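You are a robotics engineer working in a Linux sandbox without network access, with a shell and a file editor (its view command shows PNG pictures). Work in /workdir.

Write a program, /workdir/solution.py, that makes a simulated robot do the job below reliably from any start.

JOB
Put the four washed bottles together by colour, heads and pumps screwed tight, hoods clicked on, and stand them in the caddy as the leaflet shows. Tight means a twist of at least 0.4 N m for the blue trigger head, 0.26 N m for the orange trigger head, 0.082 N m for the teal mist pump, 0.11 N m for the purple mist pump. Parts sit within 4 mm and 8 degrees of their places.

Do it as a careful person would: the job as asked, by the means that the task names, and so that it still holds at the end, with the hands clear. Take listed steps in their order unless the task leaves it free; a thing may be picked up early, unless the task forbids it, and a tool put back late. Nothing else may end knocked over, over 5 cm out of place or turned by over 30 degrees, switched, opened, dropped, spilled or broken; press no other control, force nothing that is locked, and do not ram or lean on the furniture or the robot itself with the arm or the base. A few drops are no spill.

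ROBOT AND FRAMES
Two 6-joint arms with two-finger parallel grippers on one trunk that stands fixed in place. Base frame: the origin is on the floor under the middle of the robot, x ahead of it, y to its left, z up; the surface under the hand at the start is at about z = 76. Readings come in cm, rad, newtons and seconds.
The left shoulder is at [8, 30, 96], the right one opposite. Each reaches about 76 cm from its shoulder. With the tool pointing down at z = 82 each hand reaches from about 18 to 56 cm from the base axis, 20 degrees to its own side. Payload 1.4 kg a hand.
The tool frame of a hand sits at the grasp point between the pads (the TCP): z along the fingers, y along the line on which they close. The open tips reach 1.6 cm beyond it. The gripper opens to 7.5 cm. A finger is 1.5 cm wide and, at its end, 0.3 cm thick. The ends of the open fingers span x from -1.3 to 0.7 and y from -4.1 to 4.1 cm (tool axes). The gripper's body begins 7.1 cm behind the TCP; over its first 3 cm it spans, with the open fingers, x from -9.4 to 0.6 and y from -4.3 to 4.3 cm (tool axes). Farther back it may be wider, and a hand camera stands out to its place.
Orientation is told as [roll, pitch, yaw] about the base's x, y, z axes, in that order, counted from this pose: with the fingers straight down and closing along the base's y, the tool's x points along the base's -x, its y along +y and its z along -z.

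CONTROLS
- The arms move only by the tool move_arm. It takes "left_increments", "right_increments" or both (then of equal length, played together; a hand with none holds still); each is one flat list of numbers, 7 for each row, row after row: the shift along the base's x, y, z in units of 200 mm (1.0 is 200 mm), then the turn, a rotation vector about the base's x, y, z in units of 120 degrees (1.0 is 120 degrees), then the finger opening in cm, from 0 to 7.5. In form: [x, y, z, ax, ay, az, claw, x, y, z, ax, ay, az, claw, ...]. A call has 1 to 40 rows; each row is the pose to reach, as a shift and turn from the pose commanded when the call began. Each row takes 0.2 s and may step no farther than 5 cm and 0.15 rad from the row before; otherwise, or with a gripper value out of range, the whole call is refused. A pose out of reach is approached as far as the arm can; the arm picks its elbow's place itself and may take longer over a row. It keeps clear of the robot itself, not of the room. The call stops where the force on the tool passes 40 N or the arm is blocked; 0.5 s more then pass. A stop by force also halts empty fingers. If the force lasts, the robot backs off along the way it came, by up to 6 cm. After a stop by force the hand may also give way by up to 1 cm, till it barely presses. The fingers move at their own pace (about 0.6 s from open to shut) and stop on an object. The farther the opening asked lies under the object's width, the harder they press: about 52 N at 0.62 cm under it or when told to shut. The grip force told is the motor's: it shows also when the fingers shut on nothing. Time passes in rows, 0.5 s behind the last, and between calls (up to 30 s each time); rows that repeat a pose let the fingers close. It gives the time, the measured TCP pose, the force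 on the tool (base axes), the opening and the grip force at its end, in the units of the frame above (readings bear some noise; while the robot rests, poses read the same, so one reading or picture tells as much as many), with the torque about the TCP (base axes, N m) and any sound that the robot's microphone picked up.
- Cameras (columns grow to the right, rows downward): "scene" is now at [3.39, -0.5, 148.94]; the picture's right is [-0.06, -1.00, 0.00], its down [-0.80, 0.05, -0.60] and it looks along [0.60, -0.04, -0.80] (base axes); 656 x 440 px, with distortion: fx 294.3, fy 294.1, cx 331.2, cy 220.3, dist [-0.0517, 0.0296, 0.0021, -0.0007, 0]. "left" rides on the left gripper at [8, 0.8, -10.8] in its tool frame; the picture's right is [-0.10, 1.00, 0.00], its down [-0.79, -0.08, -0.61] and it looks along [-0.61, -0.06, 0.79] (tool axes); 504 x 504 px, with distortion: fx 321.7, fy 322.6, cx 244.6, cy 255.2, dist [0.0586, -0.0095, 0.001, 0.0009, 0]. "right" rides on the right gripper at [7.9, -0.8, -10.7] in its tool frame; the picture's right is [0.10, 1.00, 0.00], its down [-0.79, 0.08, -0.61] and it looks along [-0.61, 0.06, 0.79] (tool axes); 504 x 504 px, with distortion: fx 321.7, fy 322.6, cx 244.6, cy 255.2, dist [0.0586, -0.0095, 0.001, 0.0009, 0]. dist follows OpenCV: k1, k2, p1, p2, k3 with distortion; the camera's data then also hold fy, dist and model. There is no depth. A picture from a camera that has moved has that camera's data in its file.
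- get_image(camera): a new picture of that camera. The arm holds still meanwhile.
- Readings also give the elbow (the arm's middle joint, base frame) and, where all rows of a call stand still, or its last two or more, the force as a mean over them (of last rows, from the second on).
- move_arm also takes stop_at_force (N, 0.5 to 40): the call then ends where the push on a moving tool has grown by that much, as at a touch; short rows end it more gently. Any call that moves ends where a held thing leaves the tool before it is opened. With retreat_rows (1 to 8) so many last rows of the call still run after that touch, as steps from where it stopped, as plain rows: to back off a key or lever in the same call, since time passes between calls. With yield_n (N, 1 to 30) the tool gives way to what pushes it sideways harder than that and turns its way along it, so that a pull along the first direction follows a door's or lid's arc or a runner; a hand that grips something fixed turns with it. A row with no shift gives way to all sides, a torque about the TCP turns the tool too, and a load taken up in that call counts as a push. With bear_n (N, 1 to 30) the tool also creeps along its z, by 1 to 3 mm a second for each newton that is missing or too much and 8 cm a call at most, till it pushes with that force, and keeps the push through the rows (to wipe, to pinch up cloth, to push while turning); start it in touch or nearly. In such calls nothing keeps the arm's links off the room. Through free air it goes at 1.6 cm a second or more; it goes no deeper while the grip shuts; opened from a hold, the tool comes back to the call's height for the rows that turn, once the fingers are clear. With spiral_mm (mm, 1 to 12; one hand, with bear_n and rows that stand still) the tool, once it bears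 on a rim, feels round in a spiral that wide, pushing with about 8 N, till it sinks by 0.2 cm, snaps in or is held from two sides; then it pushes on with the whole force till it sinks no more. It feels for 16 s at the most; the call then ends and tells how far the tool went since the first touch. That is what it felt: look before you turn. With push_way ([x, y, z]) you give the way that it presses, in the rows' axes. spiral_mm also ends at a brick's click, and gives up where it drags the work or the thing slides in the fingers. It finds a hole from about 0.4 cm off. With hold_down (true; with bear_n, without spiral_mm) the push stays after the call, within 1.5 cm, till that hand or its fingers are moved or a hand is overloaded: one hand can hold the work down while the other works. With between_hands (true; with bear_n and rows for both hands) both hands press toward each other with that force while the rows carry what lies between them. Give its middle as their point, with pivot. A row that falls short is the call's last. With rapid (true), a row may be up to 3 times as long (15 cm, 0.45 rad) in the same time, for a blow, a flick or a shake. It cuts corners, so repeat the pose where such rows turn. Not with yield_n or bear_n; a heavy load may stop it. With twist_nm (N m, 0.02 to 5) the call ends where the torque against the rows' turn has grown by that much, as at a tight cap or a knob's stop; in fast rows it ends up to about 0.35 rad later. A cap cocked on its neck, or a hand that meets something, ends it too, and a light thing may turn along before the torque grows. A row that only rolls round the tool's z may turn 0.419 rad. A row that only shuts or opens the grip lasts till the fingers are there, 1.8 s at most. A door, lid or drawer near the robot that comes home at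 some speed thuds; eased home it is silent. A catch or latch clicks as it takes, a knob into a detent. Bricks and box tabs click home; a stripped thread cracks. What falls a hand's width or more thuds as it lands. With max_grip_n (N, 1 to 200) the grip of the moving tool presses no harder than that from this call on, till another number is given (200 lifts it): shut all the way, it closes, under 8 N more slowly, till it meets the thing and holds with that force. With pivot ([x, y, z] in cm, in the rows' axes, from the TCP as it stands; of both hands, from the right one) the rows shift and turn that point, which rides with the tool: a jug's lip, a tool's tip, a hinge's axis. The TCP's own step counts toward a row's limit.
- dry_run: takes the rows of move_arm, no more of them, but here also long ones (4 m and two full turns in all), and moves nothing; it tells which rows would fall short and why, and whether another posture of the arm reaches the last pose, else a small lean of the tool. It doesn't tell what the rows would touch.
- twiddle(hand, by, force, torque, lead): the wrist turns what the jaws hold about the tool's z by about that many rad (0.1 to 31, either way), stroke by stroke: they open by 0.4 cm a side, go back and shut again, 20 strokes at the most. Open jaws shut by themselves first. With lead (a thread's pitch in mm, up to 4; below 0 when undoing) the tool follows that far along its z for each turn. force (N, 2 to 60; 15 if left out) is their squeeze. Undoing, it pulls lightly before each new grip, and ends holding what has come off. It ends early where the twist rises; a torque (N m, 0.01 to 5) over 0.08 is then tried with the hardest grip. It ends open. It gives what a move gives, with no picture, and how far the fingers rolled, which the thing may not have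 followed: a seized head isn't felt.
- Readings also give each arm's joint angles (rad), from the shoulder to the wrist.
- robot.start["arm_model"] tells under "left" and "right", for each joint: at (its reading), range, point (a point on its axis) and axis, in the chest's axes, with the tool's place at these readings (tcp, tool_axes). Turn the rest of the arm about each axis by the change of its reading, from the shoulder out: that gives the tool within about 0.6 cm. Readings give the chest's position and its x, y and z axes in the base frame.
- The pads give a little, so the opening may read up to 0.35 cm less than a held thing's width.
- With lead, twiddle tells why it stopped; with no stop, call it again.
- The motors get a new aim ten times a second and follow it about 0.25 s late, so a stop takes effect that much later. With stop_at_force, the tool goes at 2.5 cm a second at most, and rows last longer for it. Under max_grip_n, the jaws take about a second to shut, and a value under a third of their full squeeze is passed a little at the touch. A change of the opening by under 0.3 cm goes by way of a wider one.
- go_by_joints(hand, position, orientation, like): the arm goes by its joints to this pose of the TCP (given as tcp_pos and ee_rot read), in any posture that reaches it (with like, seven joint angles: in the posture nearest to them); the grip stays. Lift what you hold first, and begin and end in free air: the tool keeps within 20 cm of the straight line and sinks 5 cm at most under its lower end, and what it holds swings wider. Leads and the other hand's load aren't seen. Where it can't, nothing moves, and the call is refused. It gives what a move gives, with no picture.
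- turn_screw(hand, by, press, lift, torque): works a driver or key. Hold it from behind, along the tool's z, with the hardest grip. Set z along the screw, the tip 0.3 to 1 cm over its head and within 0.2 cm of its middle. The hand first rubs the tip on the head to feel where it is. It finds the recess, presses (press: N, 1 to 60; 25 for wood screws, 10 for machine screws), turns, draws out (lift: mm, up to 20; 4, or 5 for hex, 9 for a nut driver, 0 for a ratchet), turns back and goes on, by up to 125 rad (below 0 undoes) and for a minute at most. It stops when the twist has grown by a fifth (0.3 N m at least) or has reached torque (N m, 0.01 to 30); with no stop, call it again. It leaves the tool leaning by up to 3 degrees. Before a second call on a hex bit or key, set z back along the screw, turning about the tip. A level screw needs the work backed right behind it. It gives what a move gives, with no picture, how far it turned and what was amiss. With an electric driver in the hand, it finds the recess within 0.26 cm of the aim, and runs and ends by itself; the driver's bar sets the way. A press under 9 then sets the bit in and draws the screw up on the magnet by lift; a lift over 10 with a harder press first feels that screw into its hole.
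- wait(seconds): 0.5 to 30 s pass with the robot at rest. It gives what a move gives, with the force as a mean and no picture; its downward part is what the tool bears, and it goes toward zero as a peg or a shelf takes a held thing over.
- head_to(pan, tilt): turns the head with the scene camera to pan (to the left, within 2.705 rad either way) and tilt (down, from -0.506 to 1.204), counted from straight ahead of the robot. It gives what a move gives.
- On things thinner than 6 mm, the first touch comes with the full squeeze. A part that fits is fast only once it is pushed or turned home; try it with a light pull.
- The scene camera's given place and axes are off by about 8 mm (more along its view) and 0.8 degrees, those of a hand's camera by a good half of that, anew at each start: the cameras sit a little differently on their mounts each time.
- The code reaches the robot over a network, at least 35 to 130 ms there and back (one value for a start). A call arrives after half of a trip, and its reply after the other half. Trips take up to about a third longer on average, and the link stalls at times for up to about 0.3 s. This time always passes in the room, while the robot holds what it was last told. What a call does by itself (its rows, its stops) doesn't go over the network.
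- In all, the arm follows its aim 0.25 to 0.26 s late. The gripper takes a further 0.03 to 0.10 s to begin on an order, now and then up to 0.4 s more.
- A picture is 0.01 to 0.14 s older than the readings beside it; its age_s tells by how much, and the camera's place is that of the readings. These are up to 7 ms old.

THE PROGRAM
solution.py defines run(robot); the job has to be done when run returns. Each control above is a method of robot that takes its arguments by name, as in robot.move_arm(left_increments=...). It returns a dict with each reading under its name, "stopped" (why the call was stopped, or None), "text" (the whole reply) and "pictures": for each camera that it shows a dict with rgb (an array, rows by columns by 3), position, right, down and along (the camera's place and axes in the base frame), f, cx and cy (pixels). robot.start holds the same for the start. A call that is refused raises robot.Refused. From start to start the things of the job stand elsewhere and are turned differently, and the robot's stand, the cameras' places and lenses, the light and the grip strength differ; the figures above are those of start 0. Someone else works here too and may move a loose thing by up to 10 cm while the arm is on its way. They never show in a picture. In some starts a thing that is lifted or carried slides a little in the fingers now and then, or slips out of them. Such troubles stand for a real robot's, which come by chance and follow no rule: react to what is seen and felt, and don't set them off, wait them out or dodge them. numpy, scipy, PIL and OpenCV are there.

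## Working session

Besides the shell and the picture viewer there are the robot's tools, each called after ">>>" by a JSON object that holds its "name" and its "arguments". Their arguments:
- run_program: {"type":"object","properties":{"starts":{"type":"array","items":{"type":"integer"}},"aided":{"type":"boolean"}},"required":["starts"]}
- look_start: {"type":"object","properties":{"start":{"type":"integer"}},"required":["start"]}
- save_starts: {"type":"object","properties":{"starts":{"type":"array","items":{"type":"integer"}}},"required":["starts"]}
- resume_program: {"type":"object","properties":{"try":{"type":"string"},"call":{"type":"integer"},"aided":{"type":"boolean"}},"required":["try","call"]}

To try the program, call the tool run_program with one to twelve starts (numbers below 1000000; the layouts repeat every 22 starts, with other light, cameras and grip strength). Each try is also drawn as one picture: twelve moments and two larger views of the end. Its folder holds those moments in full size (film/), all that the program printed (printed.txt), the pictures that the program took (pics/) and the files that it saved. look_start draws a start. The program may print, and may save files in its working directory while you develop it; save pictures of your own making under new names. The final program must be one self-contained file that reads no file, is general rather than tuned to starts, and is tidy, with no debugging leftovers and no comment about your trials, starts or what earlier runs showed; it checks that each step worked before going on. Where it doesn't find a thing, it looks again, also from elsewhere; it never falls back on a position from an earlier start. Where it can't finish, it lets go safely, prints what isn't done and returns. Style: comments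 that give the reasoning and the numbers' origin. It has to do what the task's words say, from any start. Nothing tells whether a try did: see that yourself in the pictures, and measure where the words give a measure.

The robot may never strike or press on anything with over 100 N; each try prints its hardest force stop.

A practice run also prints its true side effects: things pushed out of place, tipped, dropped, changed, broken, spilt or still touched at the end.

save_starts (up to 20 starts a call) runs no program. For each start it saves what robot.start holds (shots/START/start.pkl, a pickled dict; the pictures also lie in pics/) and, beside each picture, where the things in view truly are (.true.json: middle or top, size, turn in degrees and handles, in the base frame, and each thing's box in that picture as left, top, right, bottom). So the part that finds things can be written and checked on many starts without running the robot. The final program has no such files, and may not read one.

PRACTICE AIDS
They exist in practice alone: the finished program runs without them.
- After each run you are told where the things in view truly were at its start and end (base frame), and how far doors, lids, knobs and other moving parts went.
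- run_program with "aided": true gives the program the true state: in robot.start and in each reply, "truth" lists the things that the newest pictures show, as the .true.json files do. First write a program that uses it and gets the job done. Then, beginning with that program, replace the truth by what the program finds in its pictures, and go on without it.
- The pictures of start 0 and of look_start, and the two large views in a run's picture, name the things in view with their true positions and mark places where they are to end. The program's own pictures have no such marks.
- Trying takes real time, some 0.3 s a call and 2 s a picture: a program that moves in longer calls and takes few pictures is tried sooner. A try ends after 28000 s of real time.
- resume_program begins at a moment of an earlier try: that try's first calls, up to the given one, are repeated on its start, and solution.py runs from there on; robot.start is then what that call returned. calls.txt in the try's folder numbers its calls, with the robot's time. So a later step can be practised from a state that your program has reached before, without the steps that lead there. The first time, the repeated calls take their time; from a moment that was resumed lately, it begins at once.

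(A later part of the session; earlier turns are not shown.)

```bash
cd /workdir; cat src/f_cell.py; cat src/c_models.py
```

```text
# ---------------------------------------------------------------------------------------------
# The robot and what is known of the things round it
# ---------------------------------------------------------------------------------------------

FULL_OPEN = 7.5
SHUT = 0.1  # empty fingers read 0.0, and 0.23 on a tube
PARKED = np.array([-0.9, -0.2, 1.7, 1.0, 1.57, 0.0])  # raised and swung aside, off the scene camera's view
# The plate that carries the arms, with the margin that the robot keeps from it, both shoulders
# and the camera mast, in the base frame.
PLATE = (17.4, 86.2)  # its front and its top
TRUNK = Shape([Solid(box((-12, PLATE[0]), (-45, 45), (70, PLATE[1])))]
              + [Solid(lathe([(radius, 70), (radius, top)], centre, 10))
                 for centre, radius, top in (((6, 30), 7, 101), ((6, -30), 7, 101), ((-3, 0), 7, 160))])
# The finger racks fill the foot of a hand camera's picture from side to side.
FINGER_RACKS = Shape([Solid(box((-9, 1), (-12, 12), (-9, -6.3)))])


class Thing:
    """A loose part. A bottle's kinds grow as further parts go on it."""

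    def __init__(self, colour, kind):
        self.colour, self.kinds = colour, (kind,)
        self.pose = None
        self.missing, self.inspected, self.stationed = True, False, False
        self.tight = self.clicked = False
        self.pushes = 0

    def __str__(self):
        return f"{self.colour} {'bottle' if len(self.kinds) > 1 else self.kinds[0]}"

    @property
    def shape(self):
        return model(self.colour, self.kinds, self.tight)

    @property
    def middle(self):
        return at(self.pose, self.shape.centre)

    @property
    def standing(self):
        return self.pose[2, 2] > 0.99

    @property
    def round(self):
        return self.shape.round


class Arm(Calibration):
    def __init__(self, hand, base):
        super().__init__(hand, base)
        self.claw = FULL_OPEN  # the opening last asked for
        self.held = self.grip = None  # the thing in the fingers and its pose in the tool frame
        self.pick = None  # the grasp that the fingers are in or about to take
        self.snagged = False  # a thing has slid off its grasp, but is still caught in the fingers
        self.refuge = None  # while the hand is among things: a pose that it can go straight back to

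    def read(self, reply):
        def value(name):
            return np.array(reply[f'{self.hand}_{name}'], float)
        self.reading = pose(value('tcp_pos'), Rotation.from_euler('xyz', value('ee_rot')).as_matrix()) @ TOOL_DOWN
        self.q = np.delete(value('joint angles'), 2)
        self.opening = float(value('opening'))
        self.force, self.torque = value('ft_force'), value('torque')
        self.moved_to(self.q)
        self.locate()

    def locate(self):
        self.pose = self.tool(self.q)
        if self.held:
            self.held.pose = self.pose @ self.grip

    @property
    def load(self):
        return (self.held.shape, self.grip) if self.held else None

    @property
    def parked(self):
        return abs(self.q - PARKED).max() < 0.1

    def shapes(self, q=None, opening=None):
        """The arm as an obstacle."""
        joints, T = self.body(self.q if q is None else q)
        motor = joints[3] + np.outer([3.5, 9], self.motor_way(joints))
        links = [(joints[0], joints[1], 4.5), (joints[1], joints[2], 4), (joints[2], joints[3], 3.8), (*motor, 3.8)]
        found = [(rod(round(norm(b - a)), radius), pose(a, swing(UP, unit(b - a)))) for a, b, radius in links]
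        return found + fingers(T, self.opening if opening is None else opening) + [(PALM, T), (CAMERA_BODY[self.hand], T)]

    def motor_way(self, joints):
        """The side bend's motor stands off the wrist point along that joint's axis."""
        across = unit(np.cross(joints[..., 1, :] - joints[..., 0, :], joints[..., 2, :] - joints[..., 1, :]))
        return np.cross(unit(joints[..., 3, :] - joints[..., 2, :]), across)


@lru_cache(None)
def rod(length, radius):
    return Shape([Solid(lathe([(radius, -1), (radius, length + 1)], sides=8))])


class Cell:
    """Moves the arms, takes pictures, and keeps the poses of arms and things in the kit frame."""

    def __init__(self, robot):
        self.robot = robot
        self.things = [Thing(colour, kind) for colour, closure in CLOSURE.items()
                       for kind in ('body', closure, 'hood')[:3 if closure == 'pump' else 2]]
        self.mats = dict.fromkeys(('scene', *SIDE), np.float32([0.16, -0.29, 4.3]))  # each camera's last view of the mat
        self.wary = False  # something is lost, and may stand anywhere
        self.arms = {hand: Arm(hand, HOME) for hand in SIDE}
        self.read(robot.start)

    def read(self, reply):
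        self.reply = reply
        for arm in self.arms.values():
            arm.read(reply)
        self.listen(reply)
        for arm in self.arms.values():
            if arm.held and arm.opening < max(SHUT, arm.pick.width - 0.6):
                thing, arm.held, arm.snagged = arm.held, None, arm.opening > SHUT
                thing.missing = True
                raise Failed(f'the {thing} slipped in the fingers')

    def listen(self, reply):
        """A hood snaps as it takes, and pops if it comes loose again."""
        misters = [t for t in self.things if 'pump' in t.kinds[1:] and t.pose is not None]
        for sound in re.findall('snap|pop', reply['text'].partition('heard:')[2]) if misters else ():
            nearest = min(misters, key=lambda t: min(norm(t.middle - arm.pose[:3, 3]) for arm in self.arms.values()))
            nearest.clicked = sound == 'snap'

    def note(self, *what):  # DEV
        pass  # DEV

    def other(self, arm):
        return self.arms[OTHER[arm.hand]]

    def free_arms(self):
        return [arm for arm in self.arms.values() if not arm.held]

    def holder(self, thing):
        return next((arm for arm in self.arms.values() if arm.held is thing), None)

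    def part(self, colour, kind):
        """That part, or None once it is on its bottle."""
        return next((t for t in self.things if (t.colour, t.kinds[0]) == (colour, kind)), None)

    @property
    def base(self):
        return self.arms['left'].base

    def loose(self, *without):
        return [(t.shape, t.pose) for t in self.things if t.pose is not None and t not in without]

    def scenery(self, *without):
        """The furniture and the things that are in no hand."""
        return FIXTURES + self.loose(*without, *(arm.held for arm in self.arms.values()))

    def move(self, arm, steps, **options):
        """One call of move_arm; each of the steps is a shift in cm and a turn in rad."""
        rows = np.c_[np.array(steps) / np.repeat([20, 120 * DEG], 3), np.full(len(steps), arm.claw)]
        try:
            reply = self.robot.move_arm(**{f'{arm.hand}_increments': rows.ravel().tolist()}, **options)
        except self.robot.Refused as reason:
            raise Failed(f'the robot refused a move: {reason}')
        self.read(reply)

    def play(self, arm, postures, **options):
        """Runs through postures, one a row. Returns why the robot stopped, or None."""
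        last, poses = arm.reading, forward(arm.hand, postures)
        while len(poses):
            # A call ends before half a turn, where its rotation vectors would flip.
            steps = step_between(last, poses[:40], last[:3, 3])
            count = int(np.argmax(np.r_[norm(steps[:, 3:], axis=1) > 2.9, True]))
            self.move(arm, steps[:count], **options)
            if self.reply['stopped'] or 'out of reach' in self.reply['text']:
                return self.reply['stopped'] or 'out of reach'
            last, poses = poses[count - 1], poses[count:]

    def follow(self, arm, path, speed=1.0, **options):
        """Follows a dense path of postures. At speed 1 a row goes 3.5 cm or 0.12 rad, well inside
        the rows' limits; the first and last rows are shorter, so as not to fling what is held."""
        path = np.vstack([arm.q, path])
        T = forward(arm.hand, path)
        turns = norm(rotvec(T[1:, :3, :3] @ np.swapaxes(T[:-1, :3, :3], 1, 2)), axis=1)
        effort = np.max([norm(np.diff(T[:, :3, 3], axis=0), axis=1) / 3.5, turns / 0.12,
                         abs(np.diff(path, axis=0)).max(1) / 0.16], 0)
        effort = np.r_[0, np.cumsum(effort + 1e-9)] / speed
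        steps = np.r_[0.5, np.ones(max(0, int(np.ceil(effort[-1])) - 1)), 0.5]
        stops = np.cumsum(steps) / steps.sum() * effort[-1]
        return self.play(arm, np.transpose([np.interp(stops, effort, joint) for joint in path.T]), **options)

    def line(self, arm, T, speed=0.35, partly=False, **options):
        """Moves the tool straight to T or, if partly will do, as far as it reaches."""
        path = arm.posture(blend(arm.pose, T, np.linspace(0, 1, 25)[1:]))
        count = np.argmax(np.r_[leeway(path) < min(0, leeway(arm.q)) - 0.02, True])
        if count < len(path) and not partly:
            raise Failed(f'the {arm.hand} arm cannot go straight there')
        return self.follow(arm, path[:count], speed, **options) if count else None

    def settle(self, arm, T, tolerance=0.1, point=(0, 0, 0)):
        """The soft joints stop short; rows count from the last command, so asking for the rest
        helps. A joint that breaks loose tends to overshoot, hence not all of the rest. What counts
        is the place of a point given in the tool frame. It does not insist against a force."""
        for part in (0.9, 0.7, 0.7, 0.7):
            pivot = at(arm.pose, point)
            error = step_between(arm.pose, T, pivot)
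            if norm(error[:3]) < tolerance and norm(error[3:]) < 0.8 * DEG or norm(arm.force) > 15:
                break
            self.line(arm, nudged(arm.pose, part * error, pivot), partly=True)

    def jaws(self, arm, opening, force=200):
        arm.claw = float(np.clip(opening, 0, FULL_OPEN))
        self.move(arm, [[0] * 6], max_grip_n=force)

    def picture(self, camera):
        reply = self.robot.get_image(camera=camera)
        self.listen(reply)
        return reply['pictures'][camera]

    def hand_view(self, arm):
        """A picture from a hand. The furniture in it tells where that hand truly is."""
        view = View(self.picture(arm.hand), arm.pose @ arm.mount)
        tool = inv(arm.mount)
        view.robot = [(s, T, 0.12) for s, T in fingers(tool, arm.opening) + [(FINGER_RACKS, tool)]]
        blockers = [(s, T, 0.2) for s, T in self.loose() + self.other(arm).shapes()]
        pivot = arm.pose[:3, 3]
        doubt = 1.5 * arm.doubt(arm.q, pivot)
        tries = 4 if np.trace(doubt[:3, :3]) > 0.3 else 1
        fit = max((Fit([view], LANDMARKS, pivot, doubt, blockers) for _ in range(tries)), key=lambda f: f.support)
        self.note('text', f'kit {arm.hand[0]} n{fit.count} sup{fit.support:.2f}', fit.step * [1, 1, 1, 57, 57, 57], 'doubt', np.sqrt(np.diag(doubt / 1.5)) * [1, 1, 1, 57, 57, 57])
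        if fit.support > 0.6 and fit.count > 50:
            arm.learn(arm.q, inv(fit.move) @ arm.pose, fit.weight / 2, pivot)
            arm.locate()
        view.pose = arm.pose @ arm.mount
        self.dress(view, [self.other(arm)])
        self.mats[arm.hand] = view.find_mat([(s, T, 0.3) for s, T in FURNITURE + self.loose()], self.mats[arm.hand])
        return view

    def dress(self, view, arms):
        """Notes which parts of the robot stand in a view's way."""
        view.robot += [(s, inv(view.pose) @ T, 0.3) for arm in arms for s, T in arm.shapes()]

    def scene_view(self):
        picture = self.picture('scene')
        view = View(picture, self.base @ camera_pose(picture))
        self.dress(view, self.arms.values())
        blockers = [(s, T, 0.2) for s, T in self.loose()]
        fit = max((Fit([view], LANDMARKS, view.pose[:3, 3], spread(0.8, 0.8), blockers) for _ in range(2)),
                  key=lambda f: f.support)
        if fit.support > 0.6:
            view.pose = inv(fit.move) @ view.pose
        self.mats['scene'] = view.find_mat([(s, T, 0.3) for s, T in FURNITURE + self.loose()], self.mats['scene'])
        return view

    def find_kit(self):
        """Finds the caddy and its surroundings anywhere in front of the robot, and so the robot's
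        place in the kit frame. The bench is level, which leaves x, y and the turn."""
        picture = self.picture('scene')
        view = View(picture, camera_pose(picture))
        self.dress(view, self.arms.values())
        best = None
        for x, y in itertools.product((42, 49, 56), (-19, -12, -5, 2, 9)):
            kit = pose([x, y, 0])
            for cover in (spread([3, 3, 0.6], [0.6, 0.6, 2]), spread(0.6, 0.6)):
                fit = Fit([view], [(s, kit @ T) for s, T in LANDMARKS], at(kit, 78 * UP), cover)
                kit = fit.move @ kit
            if best is None or fit.support > best[0]:
                best = fit.support, kit
        if best[0] < 0.7:
            return False
        camera = inv(best[1]) @ view.pose
        turn = spin(2, rotvec(best[1][:3, :3].T)[2])
        base = shifted(turn, (camera[:3, 3] - at(turn, view.pose[:3, 3])) * [1, 1, 0])
        self.arms = {hand: Arm(hand, base) for hand in SIDE}
        self.read(self.reply)
        return True

    def find_fingers(self, arm):
        """A hand camera sits up to a centimetre from its nominal place; the open fingers show how."""
        view = View(self.picture(arm.hand), MOUNT[arm.hand])
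        roots = [(Shape([Solid(box((-9.4, 1.5), (-9, 9), (-9, -5)))]), HOME, 0)]
        fit = max((Fit([view], fingers(HOME, arm.opening), view.pose[:3, 3], spread(0.45, 0.4), roots, 3)
                   for _ in range(4)), key=lambda f: f.support)
        arm.mount = inv(fit.move) @ view.pose
        return fit.support > 0.85


# ---------------------------------------------------------------------------------------------
# The robot's own shape, in the tool frame, as measured in pictures and by touch.
# ---------------------------------------------------------------------------------------------

FINGERTIP = 1.4  # how far the fingers reach beyond the TCP


def finger(side):
    """One finger with its inner face at y = 0. A section is z, then the spans in x and y. The first
    three are as the cameras show it; by touch, its root is bulkier."""
    sections = [box(xs, np.multiply(ys, side), [z]) for z, xs, ys in (
        (FINGERTIP, (-0.60, 0.68), (-0.03, 0.22)), (-1.42, (-2.94, 0.80), (0.05, 0.63)),
        (-5.07, (-5.96, 0.82), (0.16, 2.13)), (-3.2, (-4.45, 0.75), (0.3, 1.3)),
        (-5.5, (-9.0, 0.75), (0.3, 2.3)), (-8.5, (-9.4, 0.75), (0.3, 2.4)))]
    shape = Shape([Solid(np.vstack(sections[0:2]), 'dark'), Solid(np.vstack(sections[1:3]), 'dark'),
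                   Solid(np.vstack(sections[3:]))])
    shape.sharp[:] = False  # black on black: only the silhouette shows
    return shape


FINGERS = {side: finger(side) for side in (1, -1)}
PALM = Shape([Solid(box((-9.4, 0.85), (-4.3, 4.3), (-9.3, -5.5))),
              Solid(lathe([(3.0, -20), (3.0, -9)], WRIST[:2], 12))])
MOUNT = {hand: pose([7.96, 0.79 * s, -10.73]) @ spin(2, 0.0997 * s) @ spin(1, -0.6575) @ spin(2, np.pi / 2)
         for hand, s in SIDE.items()}
CAMERA_BODY = {hand: Shape([Solid(carry(MOUNT[hand], box((-1.4, 1.4), (-1.4, 1.4), (-1.7, 0.6)))),
                            Solid(box((-2, 7.5), (-1.2, 1.2), (-11.7, -10.3)))]) for hand in SIDE}


def fingers(T, opening):
    return [(shape, T @ pose([0, side * opening / 2, 0])) for side, shape in FINGERS.items()]


# ---------------------------------------------------------------------------------------------
# The furniture of the job, in the kit frame: the origin lies on the floor under the caddy's
# middle. Mat, racks, leaflet and tray keep their places round the caddy. Sizes are measured
# from pictures, to about half a millimetre.
# ---------------------------------------------------------------------------------------------

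BENCH_TOP, MAT_TOP, CADDY_FLOOR, CADDY_TOP = 76.0, 76.6, 77.4, 80.2
MAT_X, MAT_Y = (-17, 13), (-38, 38)
BENCH_X, BENCH_Y = (-20.5, 51), (-78, 62)
# The leaflet's order from left to right, with each hole's y and radius.
HOLES = {'blue': (10.2, 2.9), 'teal': (2.8, 2.0), 'purple': (-2.8, 1.7), 'orange': (-10.2, 2.65)}


def rack(xs, ys, top):
    legs = [Solid(box(xs, (y - 0.2, y + 0.2), (MAT_TOP, top - 0.4)), 'leg') for y in (ys[0] + 0.45, ys[1] - 0.45)]
    return Shape([Solid(plate(xs, ys, (top - 0.4, top), 0.4), 'grey')] + legs)


CADDY = Shape([Solid(plate((-4.12, 4.12), (-14, 14), (CADDY_TOP - 0.05, CADDY_TOP), 0.8), 'white'),
               Solid(box((-4.0, 4.0), (-13.7, 13.7), (MAT_TOP, CADDY_TOP - 0.05)))],
              [ring(radius, CADDY_TOP, (0, y), 32) for y, radius in HOLES.values()])
PUMP_RACK = rack((-6.2, -1.8), (-30, -17), 84.4)
HEAD_RACK = rack((4.3, 8.7), (-36, -16), 86.6)
MAT = Shape([Solid(box(MAT_X, MAT_Y, (MAT_TOP - 0.05, MAT_TOP)), 'mat')])
LEAFLET = Shape([Solid(slab([(14.3, 76.7), (29.3, 102.7), (29.35, 102.65), (14.35, 76.65)], 21.1) - [0, 15, 0], 'white'),
                 Solid(slab([(14.5, 76), (29.3, 102), (33.7, 76)], 20.8) - [0, 15, 0])])
TRAY_POSE = pose([21.7, -54.3, 0]) @ spin(2, 3 * DEG)
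TRAY_RIM = Shape([Solid(plate((-12.15, 12.15), (-16.7, 16.7), (77.92, 77.97), 2.3), 'tray')])
TRAY = Shape([Solid(box(xs, ys, (BENCH_TOP, top))) for xs, ys, top in (
    ((-12.1, -11.2), (-16.5, 16.5), 78), ((11.2, 12.1), (-16.5, 16.5), 78), ((-12, 12), (-16.7, -15.7), 78),
    ((-12, 12), (15.7, 16.7), 78), ((-12, 12), (-16.5, 16.5), 76.3))]
             + [Solid(box((10.5 * i, 11.6 * i), (15.0 * j, 16.1 * j), (BENCH_TOP, 78))) for i in (-1, 1) for j in (-1, 1)])
BENCH = Shape([Solid(box(BENCH_X, BENCH_Y, (BENCH_TOP - 0.05, BENCH_TOP)), 'bench')])
HOME = np.eye(4)
FURNITURE = [(shape, HOME) for shape in (CADDY, PUMP_RACK, HEAD_RACK, LEAFLET)]
LANDMARKS = FURNITURE + [(MAT, HOME), (BENCH, HOME), (TRAY_RIM, TRAY_POSE)]
# Sponge, basin, funnel, soap, beaker and brush as generous drums, then the wall and the side table.
CLUTTER = [(Shape([Solid(lathe([(radius, BENCH_TOP), (radius, BENCH_TOP + height)], (x, y), 10))]), HOME)
           for x, y, radius, height in ((20.5, 53, 6.3, 3.5), (43, 47, 14, 11), (36, 11, 4.5, 10),
                                        (46, 21.5, 4.5, 17), (47, -56, 4.5, 11), (46, -69, 6, 5))]
CLUTTER += [(Shape([Solid(box(*spans))]), HOME) for spans in (((51, 70), (-99, 99), (70, 170)),
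                                                              ((-20, 20), (62, 99), (70, 88)))]
FIXTURES = FURNITURE + CLUTTER + [(TRAY, TRAY_POSE)]


def ground(points, border=0.0):
    """Height of the mat or the bench under points."""
    x, y = points[..., 0], points[..., 1]
    on_mat = (x > MAT_X[0] - border) & (x < MAT_X[1] + border) & (abs(y) < MAT_Y[1] + border)
    return np.where(on_mat, MAT_TOP, BENCH_TOP)


def in_caddy(T):
    return CADDY.gap(HOME, T[None, :3, 3] + 0.5 * UP)[0] < 0


# ---------------------------------------------------------------------------------------------
# The parts. Each has its z along its axis, from a bottle's bottom or the lower rim of a collar
# or hood; a trigger head's nozzle points along its x.
# ---------------------------------------------------------------------------------------------

# Profile as (radius, z), then the neck's radius and the height of its lip.
BODIES = {
    'blue': ([(2.3, 0), (2.82, 0.5), (2.82, 4.9), (2.73, 6.5), (2.19, 8.3), (1.43, 10.3)], 1.21, 11.75),
    'orange': ([(2.03, 0), (2.56, 0.5), (2.56, 4.9), (2.46, 6.5), (2.08, 8.3), (1.39, 10.25)], 1.21, 11.75),
    'teal': ([(1.53, 0), (1.91, 0.4), (1.91, 6.1), (1.76, 6.6), (1.3, 7.1), (0.8, 7.5)], 0.74, 8.85),
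    'purple': ([(1.23, 0), (1.62, 0.4), (1.62, 6.05), (1.56, 6.6), (1.23, 7.1), (0.8, 7.5)], 0.74, 8.85)}
CLOSURE = {'teal': 'pump', 'purple': 'pump', 'blue': 'head', 'orange': 'head'}
TUBE = {'pump': 6.8, 'head': 9.1}
SEAT = {'pump': 7.72, 'head': 10.25}  # a tight collar's lower rim above the bottle's bottom
LOOSE = {'pump': 8.1, 'head': 10.9}  # the same before the thread takes
STARTED = {'pump': 7.92, 'head': 10.65}  # and after half a turn
HOOD_SEAT = SEAT['pump'] + 1.42
# Handles run along a part's axis; only a nozzle runs along the z of this frame.
NOZZLE = pose(4.68 * UP) @ spin(1, np.pi / 2) @ spin(2, np.pi / 2)
MAKESHIFT = ('tube', 'nozzle')  # handles that are good for getting a part out, but not for fitting it


def pieces(kind, colour):
    """A part's solids as (points, paint), and its handles as (what, lowest z, highest z, width)."""
    if kind == 'body':
        profile, neck, lip = BODIES[colour]
        return ([(lathe(profile), colour), (lathe([(neck, profile[-1][1]), (neck, lip)]), colour)],
                [('body', 0.6, 6.3, 2 * profile[1][0]), ('neck', profile[-1][1] + 0.1, lip, 2 * neck)])
    if kind == 'hood':
        return [(lathe([(1.09, 0), (1.09, 2.33)]), colour)], [('hood', 0, 2.33, 2.18)]
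    if kind == 'pump':
        return ([(lathe([(1.17, 0), (1.17, 1.32), (1.05, 1.44)]), colour),
                 (lathe([(0.9, 1.44), (0.9, 1.76), (0.57, 1.93)]), 'white'),
                 (lathe([(0.57, 1.93), (0.57, 3.2)], sides=12), 'white'),
                 (lathe([(0.15, -TUBE[kind]), (0.15, 0)], sides=8), 'tube')],
                [('collar', 0, 1.35, 2.34)])
    shroud = [(-3.26, 3.75), (-3.23, 4.21), (-1.21, 5.16), (3.55, 5.16), (3.55, 4.12), (0.5, 3.56), (-1.5, 3.5)]
    knee = [(2.99, 2.1), (2.45, 2.0)]
    return ([(lathe([(1.66, 0), (1.66, 1.57), (1.51, 1.72)]), colour),
             (lathe([(1.06, 1.72), (0.95, 3.12)], sides=14), 'white'), (slab(shroud, 0.88), 'white'),
             (box((3.55, 4.5), (-0.61, 0.61), (4.22, 5.14)), colour),
             (slab([(2.21, 3.8), (3.1, 3.8)] + knee, 0.5), colour),
             (slab(knee + [(3.06, 0.99), (4.05, 0.23), (4.27, 0.45)], 0.5), colour),
             (lathe([(0.2, -TUBE[kind]), (0.2, 0)], sides=8), 'tube')],
            [('collar', 0, 1.6, 3.32), ('shroud', 3.6, 5.16, 1.76), ('tube', -TUBE[kind], -0.5, 0.4),
             ('nozzle', 3.4, 4.5, 1.0)])


@lru_cache(None)
def model(colour, kinds, tight):
    """The shape of one part, or of a bottle with further parts on it, with its handles."""
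    solids, handles, marks = [], [], []
    for k, kind in enumerate(kinds):
        z = (SEAT if tight else STARTED).get(kind, HOOD_SEAT) if k else 0
        own, grips = pieces(kind, colour)
        hidden = (('tube',) if k else ()) + (('white',) if 'hood' in kinds else ())
        solids += [Solid(points + z * UP, paint) for points, paint in own if paint not in hidden]
        handles += [(what, low + z, high + z, width) for what, low, high, width in grips
                    if len(kinds) == 1 or what in ('body', 'collar', 'shroud')]
    if kinds == ('body',):
        marks = [ring(BODIES[colour][1] - 0.06, BODIES[colour][2])]
    shape = Shape(solids, marks)
    shape.handles, shape.round = handles, 'head' not in kinds
    return shape
```

```bash
cd /workdir; cat src/g_plan.py
```

```text
# ---------------------------------------------------------------------------------------------
# Room for an arm, and ways through it
# ---------------------------------------------------------------------------------------------

@lru_cache(None)
def probes(hand):
    """Points over a hand, the way each moves as the fingers open, and the margin each keeps.
    They lie closest at the fingertips; the margin grows with their spacing."""
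    groups = [(PALM.skin(1.5), 0), (CAMERA_BODY[hand].skin(1.2), 0)]
    for side, shape in FINGERS.items():
        groups += [(solid.skin(spacing), side) for solid, spacing in zip(shape.solids, (0.4, 0.8, 1.2))]
    points = np.vstack([p for p, _ in groups])
    sides = np.concatenate([np.full(len(p), side) for p, side in groups])
    return points, np.outer(sides, [0, 0.5, 0]), np.clip(-0.07 * (points[:, 2] + 1), 0, 0.7)


def hand_points(hand, T, opening):
    points, slide, margin = probes(hand)
    return carry(T, points + np.multiply.outer(opening, slide)), margin


def gaps(points, obstacles, reach, floor=True):
    flat = points.reshape(-1, 3)
    found = np.minimum(flat[:, 2] - ground(flat, 0.2), reach) if floor else np.full(len(flat), float(reach))
    low, high = flat.min(0) - reach, flat.max(0) + reach
    for shape, T in obstacles:
        corners = carry(T, shape.corners)
        if (corners.max(0) > low).all() and (corners.min(0) < high).all():
            found = np.minimum(found, shape.gap(T, flat, reach))
    return found.reshape(points.shape[:-1])


def limb_clearance(arm, q, opening, obstacles):
    """Balls stand for the wrist, the motor beside it and the forearm."""
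    joints = arm.body(q)[0]
    wrist, bend, elbow, way = joints[:, 3], joints[:, 2], joints[:, 1], arm.motor_way(joints)
    balls = [wrist + k * way for k in (0, 4, 6.5)] + [(wrist + bend) / 2 + 4 * way]
    balls += [bend + k * (elbow - bend) for k in (0, 0.2, 0.4, 0.6)]
    return np.minimum(gaps(np.stack(balls, 1), obstacles, 6.3).min(-1) - 4.3, off_trunk(arm, q, opening))


def clearance(arm, q, opening, obstacles, load=None):
    """The least distance, up to 2 cm, of the arm from obstacles and bench in each of the postures q.
    load is a held shape with its pose in the tool frame."""
    T = arm.tool(q)
    points, margin = hand_points(arm.hand, T, opening)
    least = np.minimum((gaps(points, obstacles, 2.7) - margin).min(-1), limb_clearance(arm, q, opening, obstacles))
    if load:
        least = np.minimum(least, gaps(carry(T @ load[1], load[0].skin(0.7)), obstacles, 2).min(-1))
    return least


def extremes(T, opening):
    """The outermost corners of fingers and camera: enough for quick tests of many tool poses."""
    corners = np.array([[-0.6, 0.2, 1.4], [0.7, 0.2, 1.4], [-9.2, 2.4, -5.4], [0.9, 2.4, -5.4]])
    corners = corners + np.multiply.outer(opening, [[0, 0.5, 0]])
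    corners[..., 2:, 1] = np.maximum(corners[..., 2:, 1], 4.4)  # the palm
    camera = [[x, y, z] for x, z in ((10.1, -11.2), (8.7, -9.3), (7.9, -12.9)) for y in (-2, 2)]
    camera = np.broadcast_to(camera, corners.shape[:-2] + (6, 3))
    return carry(T, np.concatenate([corners, corners * [1, -1, 1], camera], -2))


def above_bench(T, opening):
    points = extremes(T, opening)
    return (points[..., 2] - ground(points)).min(-1)


def off_trunk(arm, q, opening):
    """The robot keeps off itself by its own readings, so this test does without the calibration."""
    return gaps(extremes(forward(arm.hand, q), opening), [(TRUNK, HOME)], 2, False).min(-1)


def densely(waypoints):
    """A path through postures in steps of about a centimetre at the hand."""
    return np.vstack([np.linspace(a, b, int(norm((b - a) * [45, 45, 35, 25, 18, 10])) + 2)
                      for a, b in zip(waypoints, waypoints[1:])])


def find_path(arm, start, goal, opening, obstacles, load, margin, ceiling):
    """A way between two postures that keeps a margin from obstacles: straight if it can be, else
    lifted by as little as will do, else by way of a random posture. Near its ends it may be as tight
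    as they are; away from them the hand stays more than ceiling above the bench."""
    def clear(waypoints):
        path = densely(waypoints)
        count, T = np.arange(len(path)), arm.tool(path)
        height, aside = above_bench(T, opening), norm(T[:, None, :2, 3] - T[[0, -1], :2, 3], axis=2)
        if (height < np.minimum(ceiling, (height[[0, -1]] + 1.2 * aside).min(1) - 2)).any():
            return None
        need = np.minimum(margin, np.minimum(ends[0] + 0.06 * margin * count, ends[1] + 0.06 * margin * count[::-1]) - 0.15)
        for part in (count[3:-1:6], count[1:-1]):
            if len(part) and (clearance(arm, path[part], opening, obstacles, load) < need[part]).any():
                return None
        return path

    def raised(q, height):
        for back in np.linspace(0, 1, 6):  # the higher it goes, the less far the arm reaches
            T = arm.tool(q)
            inward = unit((arm.body(q)[0][0] - T[:3, 3]) * [1, 1, 0])
            lifted = arm.posture(shifted(T, height * (UP + back * inward)))
            if leeway(lifted) > 0.05:
                return lifted
        return q + [0, -0.02 * height, 0, 0, 0, 0]

    def choices():
        yield [start, goal]
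        for height in (3, 6, 10, 15, 20):
            first, last, middle = (raised(q, height) for q in (start, goal, (start + goal) / 2))
            yield from ([start, middle, goal], [start, first, goal], [start, last, goal],
                        [start, first, last, goal], [start, first, raised((first + last) / 2, 5), last, goal])
        for k in range(150):
            first, last = raised(start, RNG.uniform(0, 14)), raised(goal, RNG.uniform(0, 14))
            middle = first + RNG.uniform(0.2, 0.8) * (last - first) + RNG.normal(0, 0.15 + k / 400, 6)
            if leeway(middle) > 0.05:
                yield [start, first, middle, last, goal] if k % 3 else [start, middle, goal]

    ends = clearance(arm, np.array([start, goal]), opening, obstacles, load).clip(0)
    return next((path for path in map(clear, choices()) if path is not None), None)


TALLEST = 16.5  # a finished bottle or a head in the rack stands no higher above the bench


def surroundings(cell, arm):
    return FIXTURES + cell.loose(arm.held) + cell.other(arm).shapes()


def standing_by(cell, arm, *without):
    """What stands round an arm once the other one is parked."""
    return cell.scenery(*without) + cell.other(arm).shapes(PARKED)


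def travel(cell, arm, goal):
    """While something is lost it may stand anywhere, so the hand then goes over the top if it can."""
    if arm.refuge is not None and norm((arm.refuge - arm.pose)[:3, 3]) > 1.5:
        retreat(cell, arm)
    around = arm.opening, surroundings(cell, arm), arm.load
    for margin, ceiling in [(1.2, TALLEST)] * cell.wary + [(1.2, 0), (0.4, 0)]:
        path = find_path(arm, arm.q, goal, *around, margin, ceiling)
        if path is not None:
            break
    else:
        if clearance(arm, arm.q[None], *around)[0] < 0:  # the next try starts from a little farther out
            cell.line(arm, shifted(backed(arm.pose, 1.5), UP), partly=True, stop_at_force=10)
        raise Failed(f'no clear way for the {arm.hand} arm')
    arm.refuge = None
    stopped = cell.follow(arm, path, 0.4 if margin < 1 else 0.7 if arm.held else 1)
    if stopped:
        raise Failed(f'the {arm.hand} arm stopped on its way: {stopped}')


def retreat(cell, arm):
    """Takes a hand back from among things, letting go of whatever it has not properly taken."""
    if arm.pick and not arm.held and not arm.snagged:
        cell.jaws(arm, max(arm.pick.opening, arm.opening))
        arm.pick = None
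    refuge, arm.refuge = arm.refuge, None
    if refuge is not None:
        cell.line(arm, refuge, partly=True, stop_at_force=25)


def park(cell, *arms):
    for arm in arms:
        if not arm.parked:
            travel(cell, arm, PARKED)


# ---------------------------------------------------------------------------------------------
# Choosing a grasp that works both where a thing is and where it is to go
# ---------------------------------------------------------------------------------------------

BACK = 4.5  # the straight part of an approach or retreat


class Grasps:
    """Random grasps round the axis of a shape at pose T: tool (the tool's pose in the shape's
    frame), the width between the pads, the opening to come in with, and a merit. They keep off
    the bench there and at some pose of the goal. A grasp's lean is the angle between the fingers
    and the way down the axis."""

    def __init__(self, shape, T, count, goal=None, handles=None):
        usable = [h for h in shape.handles if (handles is None or h[0] in handles) and (goal is None or goal.allows(h[0]))]
        chosen = RNG.integers(len(usable), size=count)
        what, low, high, self.width = (np.array(column)[chosen] for column in zip(*usable))
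        frame = np.where((what == 'nozzle')[:, None, None], NOZZLE, HOME)
        self.opening = np.minimum(self.width + RNG.choice([0.6, 0.9, 1.4, 2.2], count), FULL_OPEN)
        z, way, up = RNG.uniform(low, high), RNG.choice([-1, 1], count), (T[2, :3] @ frame[:, :3, :3]).T
        # On a lying handle the fingers close about level and come from above.
        turn, lean = np.where(abs(up[2]) < 0.7, [
            np.arctan2(up[1], up[0]) + RNG.normal(size=count) * RNG.choice([0.06, 0.4], count),
            np.arccos(up[2].clip(-1, 1)) + RNG.uniform(-1.4, 1.4, count)
        ], [RNG.uniform(0, 2 * np.pi, count),
            RNG.uniform(0, 2, count) * (RNG.random(count) > 0.04) + (np.pi - 2) * (up[2] < 0)])
        turn += (what == 'tube') * RNG.normal(0, 0.6, count)  # a tube stands off the mat
        turn = np.where(np.isin(what, ('shroud', 'nozzle')), np.round(turn / np.pi) * np.pi, turn)  # flat sides
        lean = lean * (goal is None or not goal.from_above)
        contact = np.c_[RNG.uniform(-0.7, 0.1, count) * abs(np.sin(lean)), np.zeros(count), RNG.uniform(-1.2, 0.9, count)]
        self.tool = (frame @ pose(np.outer(z, UP)) @ spin(2, turn) @ spin(1, lean) @ spin(2, np.pi * (way < 0))
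                     @ TOOL_DOWN @ pose(-contact))
        # Few grasps on a low thing clear the bench by chance, so the pads slide up till they do.
        for rest in [T] + ([goal.poses[RNG.integers(len(goal.poses), size=count)]] if goal else []):
            placed = rest @ self.tool
            short = np.clip(RNG.uniform(0.22, 0.45, count) - above_bench(placed, self.opening), 0, 3)
            self.tool = self.tool @ pose(short[:, None] * placed[:, 2, :3] * [1, 0, 1])
        # A round handle touches a pad along a line. The longer that is, the less the thing can
        # swivel; the deeper inside the pad, the less a small error matters.
        on_handle = inv(frame) @ self.tool
        line = np.float32(on_handle[:, 2, 3:] + np.linspace(-2.4, 2.4, 25))
        x, ahead = (line * np.float32(row[:, 2:3]) + np.float32(row[:, 3:]) for row in inv(on_handle).swapaxes(0, 1)[[0, 2]])
        depth = reduce(np.minimum, (1.4 - ahead, 0.7 - x, 0.77 * (x + 0.6) + 0.64 * (1.4 - ahead), x + 1.9, ahead + 2.6))
        depth[(line < low[:, None]) | (line > high[:, None])] = 0
        length, depth = 0.2 * (depth > 0.1).sum(1), depth.max(1)
        self.merit = (0.6 * np.minimum(length, 2.2) + 2.5 * np.minimum(depth, 0.7)
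                      - (what == 'neck') - (what == 'tube') * (1.5 - 0.2 * z) - 0.5 * (what == 'nozzle'))
        self.what, self.twists = what, (lean == 0) & np.isin(what, ('collar', 'hood') if shape.round else 'shroud')
        self.keep((length > 0.7) & (depth > 0.35))
        # The camera must neither touch the thing nor be blinded by it.
        off_camera = shape.gap(HOME, at(self.tool, MOUNT['left'][:3, 3] * [1, 0, 1]), 5)
        self.merit -= 5 - off_camera
        self.keep(off_camera > 3.2)

    def keep(self, which):
        for name, column in vars(self).items():
            setattr(self, name, column[which])

    def fits(self, hand, shape, i):
        """How far the open fingers stay from the rest of the thing on their way in; below zero
        if they would hit it, or shut on anything but the handle."""
        def least(T, opening):
            points, margin = hand_points(hand, T, opening)
            return (gaps(points, [(shape, HOME)], 1.5, False) - margin / 2).min(-1)
        found = np.min([least(backed(self.tool[i], back), self.opening[i]) for back in (0, 1.2, 2.8)], 0)
        shut = np.minimum(*(least(backed(self.tool[i], back), self.width[i] + 0.2) for back in (0, -0.25)))
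        return np.where(shut < -0.03, -1, found)


def backed(T, by):
    return T @ pose([0, 0, -by])


def lift_needed(cell, thing, T):
    """How far a thing at pose T has to rise to come free, or None if something is over it."""
    if thing.kinds[0] in TUBE and T[2, 2] > 0.9 and T[2, 3] > 83:
        return TUBE[thing.kinds[0]] + 0.9  # it hangs by its tube in a rack or a neck
    if thing.kinds[0] == 'body' and in_caddy(T):
        return 5.0
    skin = carry(T, thing.shape.skin(0.4))
    rising = gaps(skin + np.arange(0, 13, 0.4)[:, None, None] * UP, cell.scenery(thing), 1, False)
    # It may brush along what it touches now, and a light touch on the way only nudges it.
    if (rising >= np.minimum(rising[0] - 0.1, 0)).all():
        return 3.0


def reachable(arm, T, opening, lift):
    """Leeway of the arm at tool poses T, backed off from them and lifted; -1 if the hand would
    meet the bench or the robot's own plate."""
    found = np.where(above_bench(T, opening) > 0.2, 9.0, -1)
    for other in (lambda A: A, lambda A: backed(A, BACK), lambda A: shifted(A, lift * UP)):
        i = np.flatnonzero(found > 0.03)
        poses = other(T[i])
        x, _, z = np.moveaxis(extremes(inv(arm.base) @ poses, opening[i]), -1, 0)
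        off_plate = ((x > PLATE[0] + 0.3) | (z > PLATE[1] + 0.3)).all(-1)
        found[i] = np.where(off_plate, np.minimum(found[i], leeway(arm.posture(poses))), -1)
    return found


def room(arm, T, opening, width, lift, obstacles):
    """Clearance of the open hand coming in to T, and of the shut one as it lifts."""
    found = np.full(len(T), 2.0)
    stages = [(backed(T, back), opening) for back in (0, 1.5, 3, BACK)]
    stages += [(shifted(T, by * UP), width) for by in np.linspace(0, lift, int(lift / 1.6) + 2)[1:]]
    for poses, jaws in stages:
        i = np.flatnonzero(found > 0.1)
        if len(i):
            found[i] = np.minimum(found[i], clearance(arm, arm.posture(poses[i]), jaws[i], obstacles))
    return found


def comfort(arm, T, leeways, gap):
    """The merit of tool poses. Across the body the readings err most, and a camera that looks
    upward sees no furniture to put that right."""
    across = -SIDE[arm.hand] * (inv(arm.base) @ T)[..., 1, 3]
    return (5 * np.minimum(leeways, 0.3) + 4 * np.minimum(gap, 0.4) + 0.7 * np.minimum(gap, 1)
            - 0.07 * np.maximum(across, 0) - 1.5 * ramp((T @ arm.mount)[..., 2, 2], -0.55, 0.1))


class Pick:
    """One way to take a thing, and perhaps to put it somewhere."""

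    def __init__(self, arm, grasps, i, lift, merit):
        self.arm, self.lift, self.merit, self.goal = arm, lift, merit, None
        for name in ('tool', 'width', 'opening', 'what', 'twists'):
            setattr(self, name, getattr(grasps, name)[i])


def batches(order, size=120, most=2400):
    return [order[k:k + size] for k in range(0, min(len(order), most), size)]


def find_picks(arm, shape, T, lift, obstacles, grasps, wanted=60):
    """The best grasps that can take a shape from pose T."""
    if not len(grasps.tool):
        return []
    tools, picks = T @ grasps.tool, []
    leeways = reachable(arm, tools, grasps.opening, lift)
    hopes = grasps.merit + comfort(arm, tools, leeways, above_bench(tools, grasps.opening))
    order = np.argsort(-hopes - RNG.uniform(0, 1, len(tools)))
    for i in batches(order[leeways[order] > 0.06]):
        i = i[clearance(arm, arm.posture(tools[i]), grasps.opening[i], obstacles) > 0.1]
        if len(i):
            gap = grasps.fits(arm.hand, shape, i)
            i, gap = i[gap > 0.15], gap[gap > 0.15]
        if len(i):
            gap = np.minimum(gap, room(arm, tools[i], grasps.opening[i], grasps.width[i], lift, obstacles))
            merits = grasps.merit[i] + comfort(arm, tools[i], leeways[i], gap)
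            picks += [Pick(arm, grasps, k, lift, merit) for k, merit in zip(i[gap > 0.15], merits[gap > 0.15])]
        if len(picks) >= wanted:
            break
    return sorted(picks, key=lambda p: -p.merit)


class Goal:
    """Poses at any of which a thing may be set down from drop cm above, with a merit for each. The
    work there may need the fingers straight from above, or gain by a grasp that can twist. For a
    mere stopover any handle will do."""

    def __init__(self, poses, drop, merits=0.0, from_above=False, twisting=0.0, stopover=False):
        self.poses, self.drop = poses.reshape(-1, 4, 4), drop
        self.merits = np.zeros(len(self.poses)) + merits
        self.from_above, self.twisting, self.stopover = from_above, twisting, stopover

    def allows(self, handle):
        return self.stopover or handle not in MAKESHIFT


def turned(T, count=24):
    """The poses T, each turned about its own z in even steps."""
    return (T.reshape(-1, 1, 4, 4) @ spin(2, np.arange(count) * 2 * np.pi / count)).reshape(-1, 4, 4)


def find_places(picks, goal, obstacles, least=1.0):
    """For each of one arm's picks, the best pose of the goal that it can set the thing at, and that
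    one's merit. least scales the margins that are asked for."""
    arm = picks[0].arm
    tools, openings, widths = (np.array([getattr(p, name) for p in picks]) for name in ('tool', 'opening', 'width'))
    T = (goal.poses[None] @ tools[:, None]).reshape(-1, 4, 4)
    grasp, place = np.divmod(np.arange(len(T)), len(goal.poses))
    leeways = reachable(arm, T, openings[grasp], goal.drop)
    order = np.argsort(-(comfort(arm, T, leeways, 0) + goal.merits[place] + RNG.uniform(0, 1, len(T))))
    best, merits = np.zeros(len(tools), int), np.full(len(tools), -np.inf)
    for k, i in enumerate(batches(order[leeways[order] > 0.11 * least])):
        if k > 5 and merits.max() > -np.inf:
            break
        for j, gap in zip(i, room(arm, T[i], openings[grasp[i]], widths[grasp[i]], goal.drop, obstacles)):
            merit = comfort(arm, T[j], leeways[j], gap) + goal.merits[place[j]]
            if gap > 0.2 * least and merit > merits[grasp[j]]:
                best[grasp[j]], merits[grasp[j]] = place[j], merit
    return goal.poses[best], merits


def serving(arm, grasps, poses, lift):
    """For each of some poses of a thing and each grasp, the arm's leeway there."""
    T = (poses[:, None] @ grasps.tool).reshape(-1, 4, 4)
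    return reachable(arm, T, np.tile(grasps.opening, len(poses)), lift).reshape(len(poses), -1)


def keep_serving(arm, grasps, goal, obstacles):
    """Grasps that reach none of a sample of the goal's poses are not worth a closer look."""
    grasps.keep(np.arange(min(len(grasps.tool), 90000 // min(len(goal.poses), 24))))
    if len(grasps.tool):
        some = goal.poses[RNG.permutation(len(goal.poses))[:90000 // len(grasps.tool)]]
        there = serving(arm, grasps, some, goal.drop).max(0)
        grasps.merit += 3 * np.minimum(there, 0.3) + goal.twisting * grasps.twists
        grasps.keep(there > 0.1)
    if len(goal.poses) == 1 and len(grasps.tool):
        grasps.keep(clearance(arm, arm.posture(goal.poses[0] @ grasps.tool), grasps.opening, obstacles) > 0.15)


def find_transfer(cell, thing, lift, goal):
    """The best Pick, with its goal pose, that takes a thing to the goal in one grasp, or None."""
    found = []
    for arm in cell.free_arms() if len(goal.poses) else ():
        obstacles = standing_by(cell, arm, thing)
        grasps = Grasps(thing.shape, thing.pose, 30000, goal)
        grasps.keep(reachable(arm, thing.pose @ grasps.tool, grasps.opening, lift) > 0.06)
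        keep_serving(arm, grasps, goal, obstacles)
        picks = find_picks(arm, thing.shape, thing.pose, lift, obstacles, grasps)
        for pick, place, merit in zip(picks, *find_places(picks, goal, obstacles)) if picks else ():
            pick.goal, pick.merit = place, pick.merit + merit
            found += [pick] * bool(merit > -np.inf)
    return max(found, key=lambda p: p.merit, default=None)


def find_route(cell, thing, goal):
    """The first Pick on a thing's way to the goal, and whether it leads right there. Failing
    that it leads to a place from which one more grasp does, or two more."""
    lift = lift_needed(cell, thing, thing.pose)
    for regrasps in range(3 if lift else 0):
        goal = stopovers(cell, thing, goal) if regrasps else goal
        pick = find_transfer(cell, thing, lift, goal)
        if pick:
            return pick, not regrasps
    return None, False


def find_place(cell, arm, goal):
    """The best pose of the goal for what an arm holds, or None."""
    arm.pick.tool = inv(arm.grip)
    if len(goal.poses) and goal.allows(arm.pick.what) and (not goal.from_above or angle(-arm.grip[:3, 2], UP) < 0.25):
        place, merit = find_places([arm.pick], goal, standing_by(cell, arm, arm.held), least=0.4)
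        return place[0] if merit[0] > -np.inf else None


def on_mat(cell, thing, count, attitudes):
    """Random poses on the mat, each with one of some attitudes (tilt and roll in degrees), and
    how far each stays from everything else. For a held thing, only those that its arm reaches."""
    arm = cell.holder(thing)
    tries = count * (12 if arm else 1)
    tilt, roll = np.transpose(np.array(attitudes)[RNG.integers(len(attitudes), size=tries)]) * DEG
    places = RNG.uniform(*zip(MAT_X, MAT_Y, (-np.pi, np.pi)), (tries, 3))
    T = laid(thing.shape, np.c_[places, tilt, roll, np.zeros(tries)])
    if arm:
        T = T[np.argsort(reachable(arm, T @ inv(arm.grip), np.full(tries, arm.pick.opening), 3) < 0.05, kind='stable')[:count]]
    # What lies may roll a little, so it stays farther from the mat's edge.
    border = np.where(T[:, 2, 2] < 0.99, 2.5 if thing.round else 1, 0.5)
    T = T[ground(carry(T, thing.shape.corners[::3]), -border[:, None]).min(1) == MAT_TOP]
    points = carry(T, thing.shape.skin(1.5))
    gap = np.minimum(gaps(points, cell.scenery(thing), 5, False), gaps(points, [(TRUNK, cell.base)], 5, False))
    # Under a rack there is room, but no way in from above.
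    gap = np.minimum(gap, gaps(points * [1, 1, 0] + 84.2 * UP, [(PUMP_RACK, HOME), (HEAD_RACK, pose(-2.2 * UP))], 5, False)).min(1)
    return T[gap > 1.5], gap[gap > 1.5]


def attitudes(cell, thing):
    """How a thing rests by itself on the mat, as tilt and roll. A round one lies on any side: it
    keeps its present roll, or takes one at which the fingers that hold it are level."""
    arm = cell.holder(thing)
    if not thing.round:
        rolls = [-90, 90]
    elif arm:
        rolls = np.arctan2(*arm.grip[1, :2]) / DEG + np.array([0, 180])
    else:
        rolls = [np.arctan2(thing.pose[2, 1], -thing.pose[2, 0]) / DEG]
    return [(102 if thing.kinds == ('head',) else 90, roll) for roll in rolls] + [(0, 0)] * (thing.kinds[0] not in TUBE)


def stopovers(cell, thing, goal=None):
    """Places to set a thing down from which a new grasp takes it on to the goal, the better the
    more easily. Standing is better than lying, since it cannot roll."""
    T, gap = on_mat(cell, thing, 1500, attitudes(cell, thing))
    T, gap = T[:250], gap[:250]
    merits = 0.4 * gap + 3 * np.maximum(T[:, 2, 2], 0) - 0.02 * norm(T[:, :3, 3] - thing.middle, axis=1)
    onward = np.full(len(T), float(goal is None))
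    for arm in cell.arms.values() if goal and len(goal.poses) else ():
        for lying in np.unique(T[:, 2, :3].round(3), axis=0):
            alike = np.flatnonzero(norm(T[:, 2, :3] - lying, axis=1) < 0.01)
            grasps = Grasps(thing.shape, T[alike[0]], 6000, goal)
            grasps.keep(above_bench(T[alike[0]] @ grasps.tool, grasps.opening) > 0.2)
            keep_serving(arm, grasps, goal, cell.scenery(thing))
            grasps.keep(np.argsort(-grasps.merit - RNG.uniform(0, 2, len(grasps.tool)))[:400])
            if len(grasps.tool):
                grasps.keep((grasps.fits(arm.hand, thing.shape, slice(None)) > 0.2) & ~np.isin(grasps.what, MAKESHIFT))
            if len(grasps.tool):
                ease = serving(arm, grasps, T[alike], 3)
                onward[alike] = np.maximum(onward[alike], (ease > 0.1).any(1) + np.minimum((ease > 0.2).mean(1), 0.3) * 4)
    return Goal(T[onward > 0], 3, (merits + 3 * onward)[onward > 0], stopover=True)


TOP_GRASP = {'pump': LOOSE['pump'] + 0.7, 'head': LOOSE['head'] + 4.4}  # the TCP above a bottle's bottom
MAT_STROKE = 3.4  # most of the wrist's roll


def unrolled(arm, T, grip):
    """Poses of a thing held with that grip, turned about its axis till the wrist's roll is in mid-range."""
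    for _ in range(2):
        T = T @ spin(2, -SIDE[arm.hand] * arm.posture(T @ inv(grip))[..., 5])
    return T


def stations(cell, bottle):
    """Places all along the mat to stand a bottle at for work from straight above, by either hand
    through a whole stroke, with their merits, and whether the first is where it stands already."""
    T, gap = on_mat(cell, bottle, 1200, [(0, 0)])
    obstacles = cell.scenery(bottle)
    stays = bottle.standing and abs(bottle.pose[2, 3] - ground(bottle.middle)) < 0.3 and not cell.holder(bottle)
    if stays:
        T, gap = np.r_[[bottle.pose], T], np.r_[gaps(carry(bottle.pose, bottle.shape.skin(1.5)), obstacles, 5, False).min(), gap]
    grip = inv(pose(TOP_GRASP[CLOSURE[bottle.colour]] * UP) @ TOOL_DOWN)
    merits = np.full(len(T), -np.inf)
    for arm in cell.arms.values():
        tools = unrolled(arm, T, grip)[:, None] @ spin(2, np.linspace(-1, 1, 5) * MAT_STROKE / 2) @ inv(grip)
        ease = np.minimum(leeway(arm.posture(tools)), leeway(arm.posture(backed(tools, BACK + 1.5)))).min(1)
        i = np.flatnonzero(ease > 0.1)[:120]
        if len(i):
            free = clearance(arm, arm.posture(tools[i].reshape(-1, 4, 4)), 4.5, obstacles).reshape(len(i), -1).min(1)
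            # Farther from the bench's edge, a bottle that is knocked over stays on it.
            merit = (10 * np.minimum(ease[i], 0.25) + free + 0.3 * gap[i] - 0.01 * abs(T[i, 1, 3] + 3)
                     - 0.1 * np.maximum(BENCH_X[0] + 13 - T[i, 0, 3], 0))
            merits[i] = np.maximum(merits[i], np.where(free > 0.8, merit, -np.inf))
    least = max(merits.max() - 1.5, 0)
    stays = stays and merits[0] > (0 if bottle.stationed else least - 0.6)
    if stays:
        merits[0] = max(merits[0], least - 0.6) + 2.5  # what moving it would cost
    order = np.argsort(-merits)[:np.sum(merits > least)]
    best = order[np.sort(np.unique(T[order, 1, 3] // 5, return_index=True)[1])]
    if not len(best):
        raise Failed(f'no place to work on the {bottle}')
    return T[best], merits[best], stays
```

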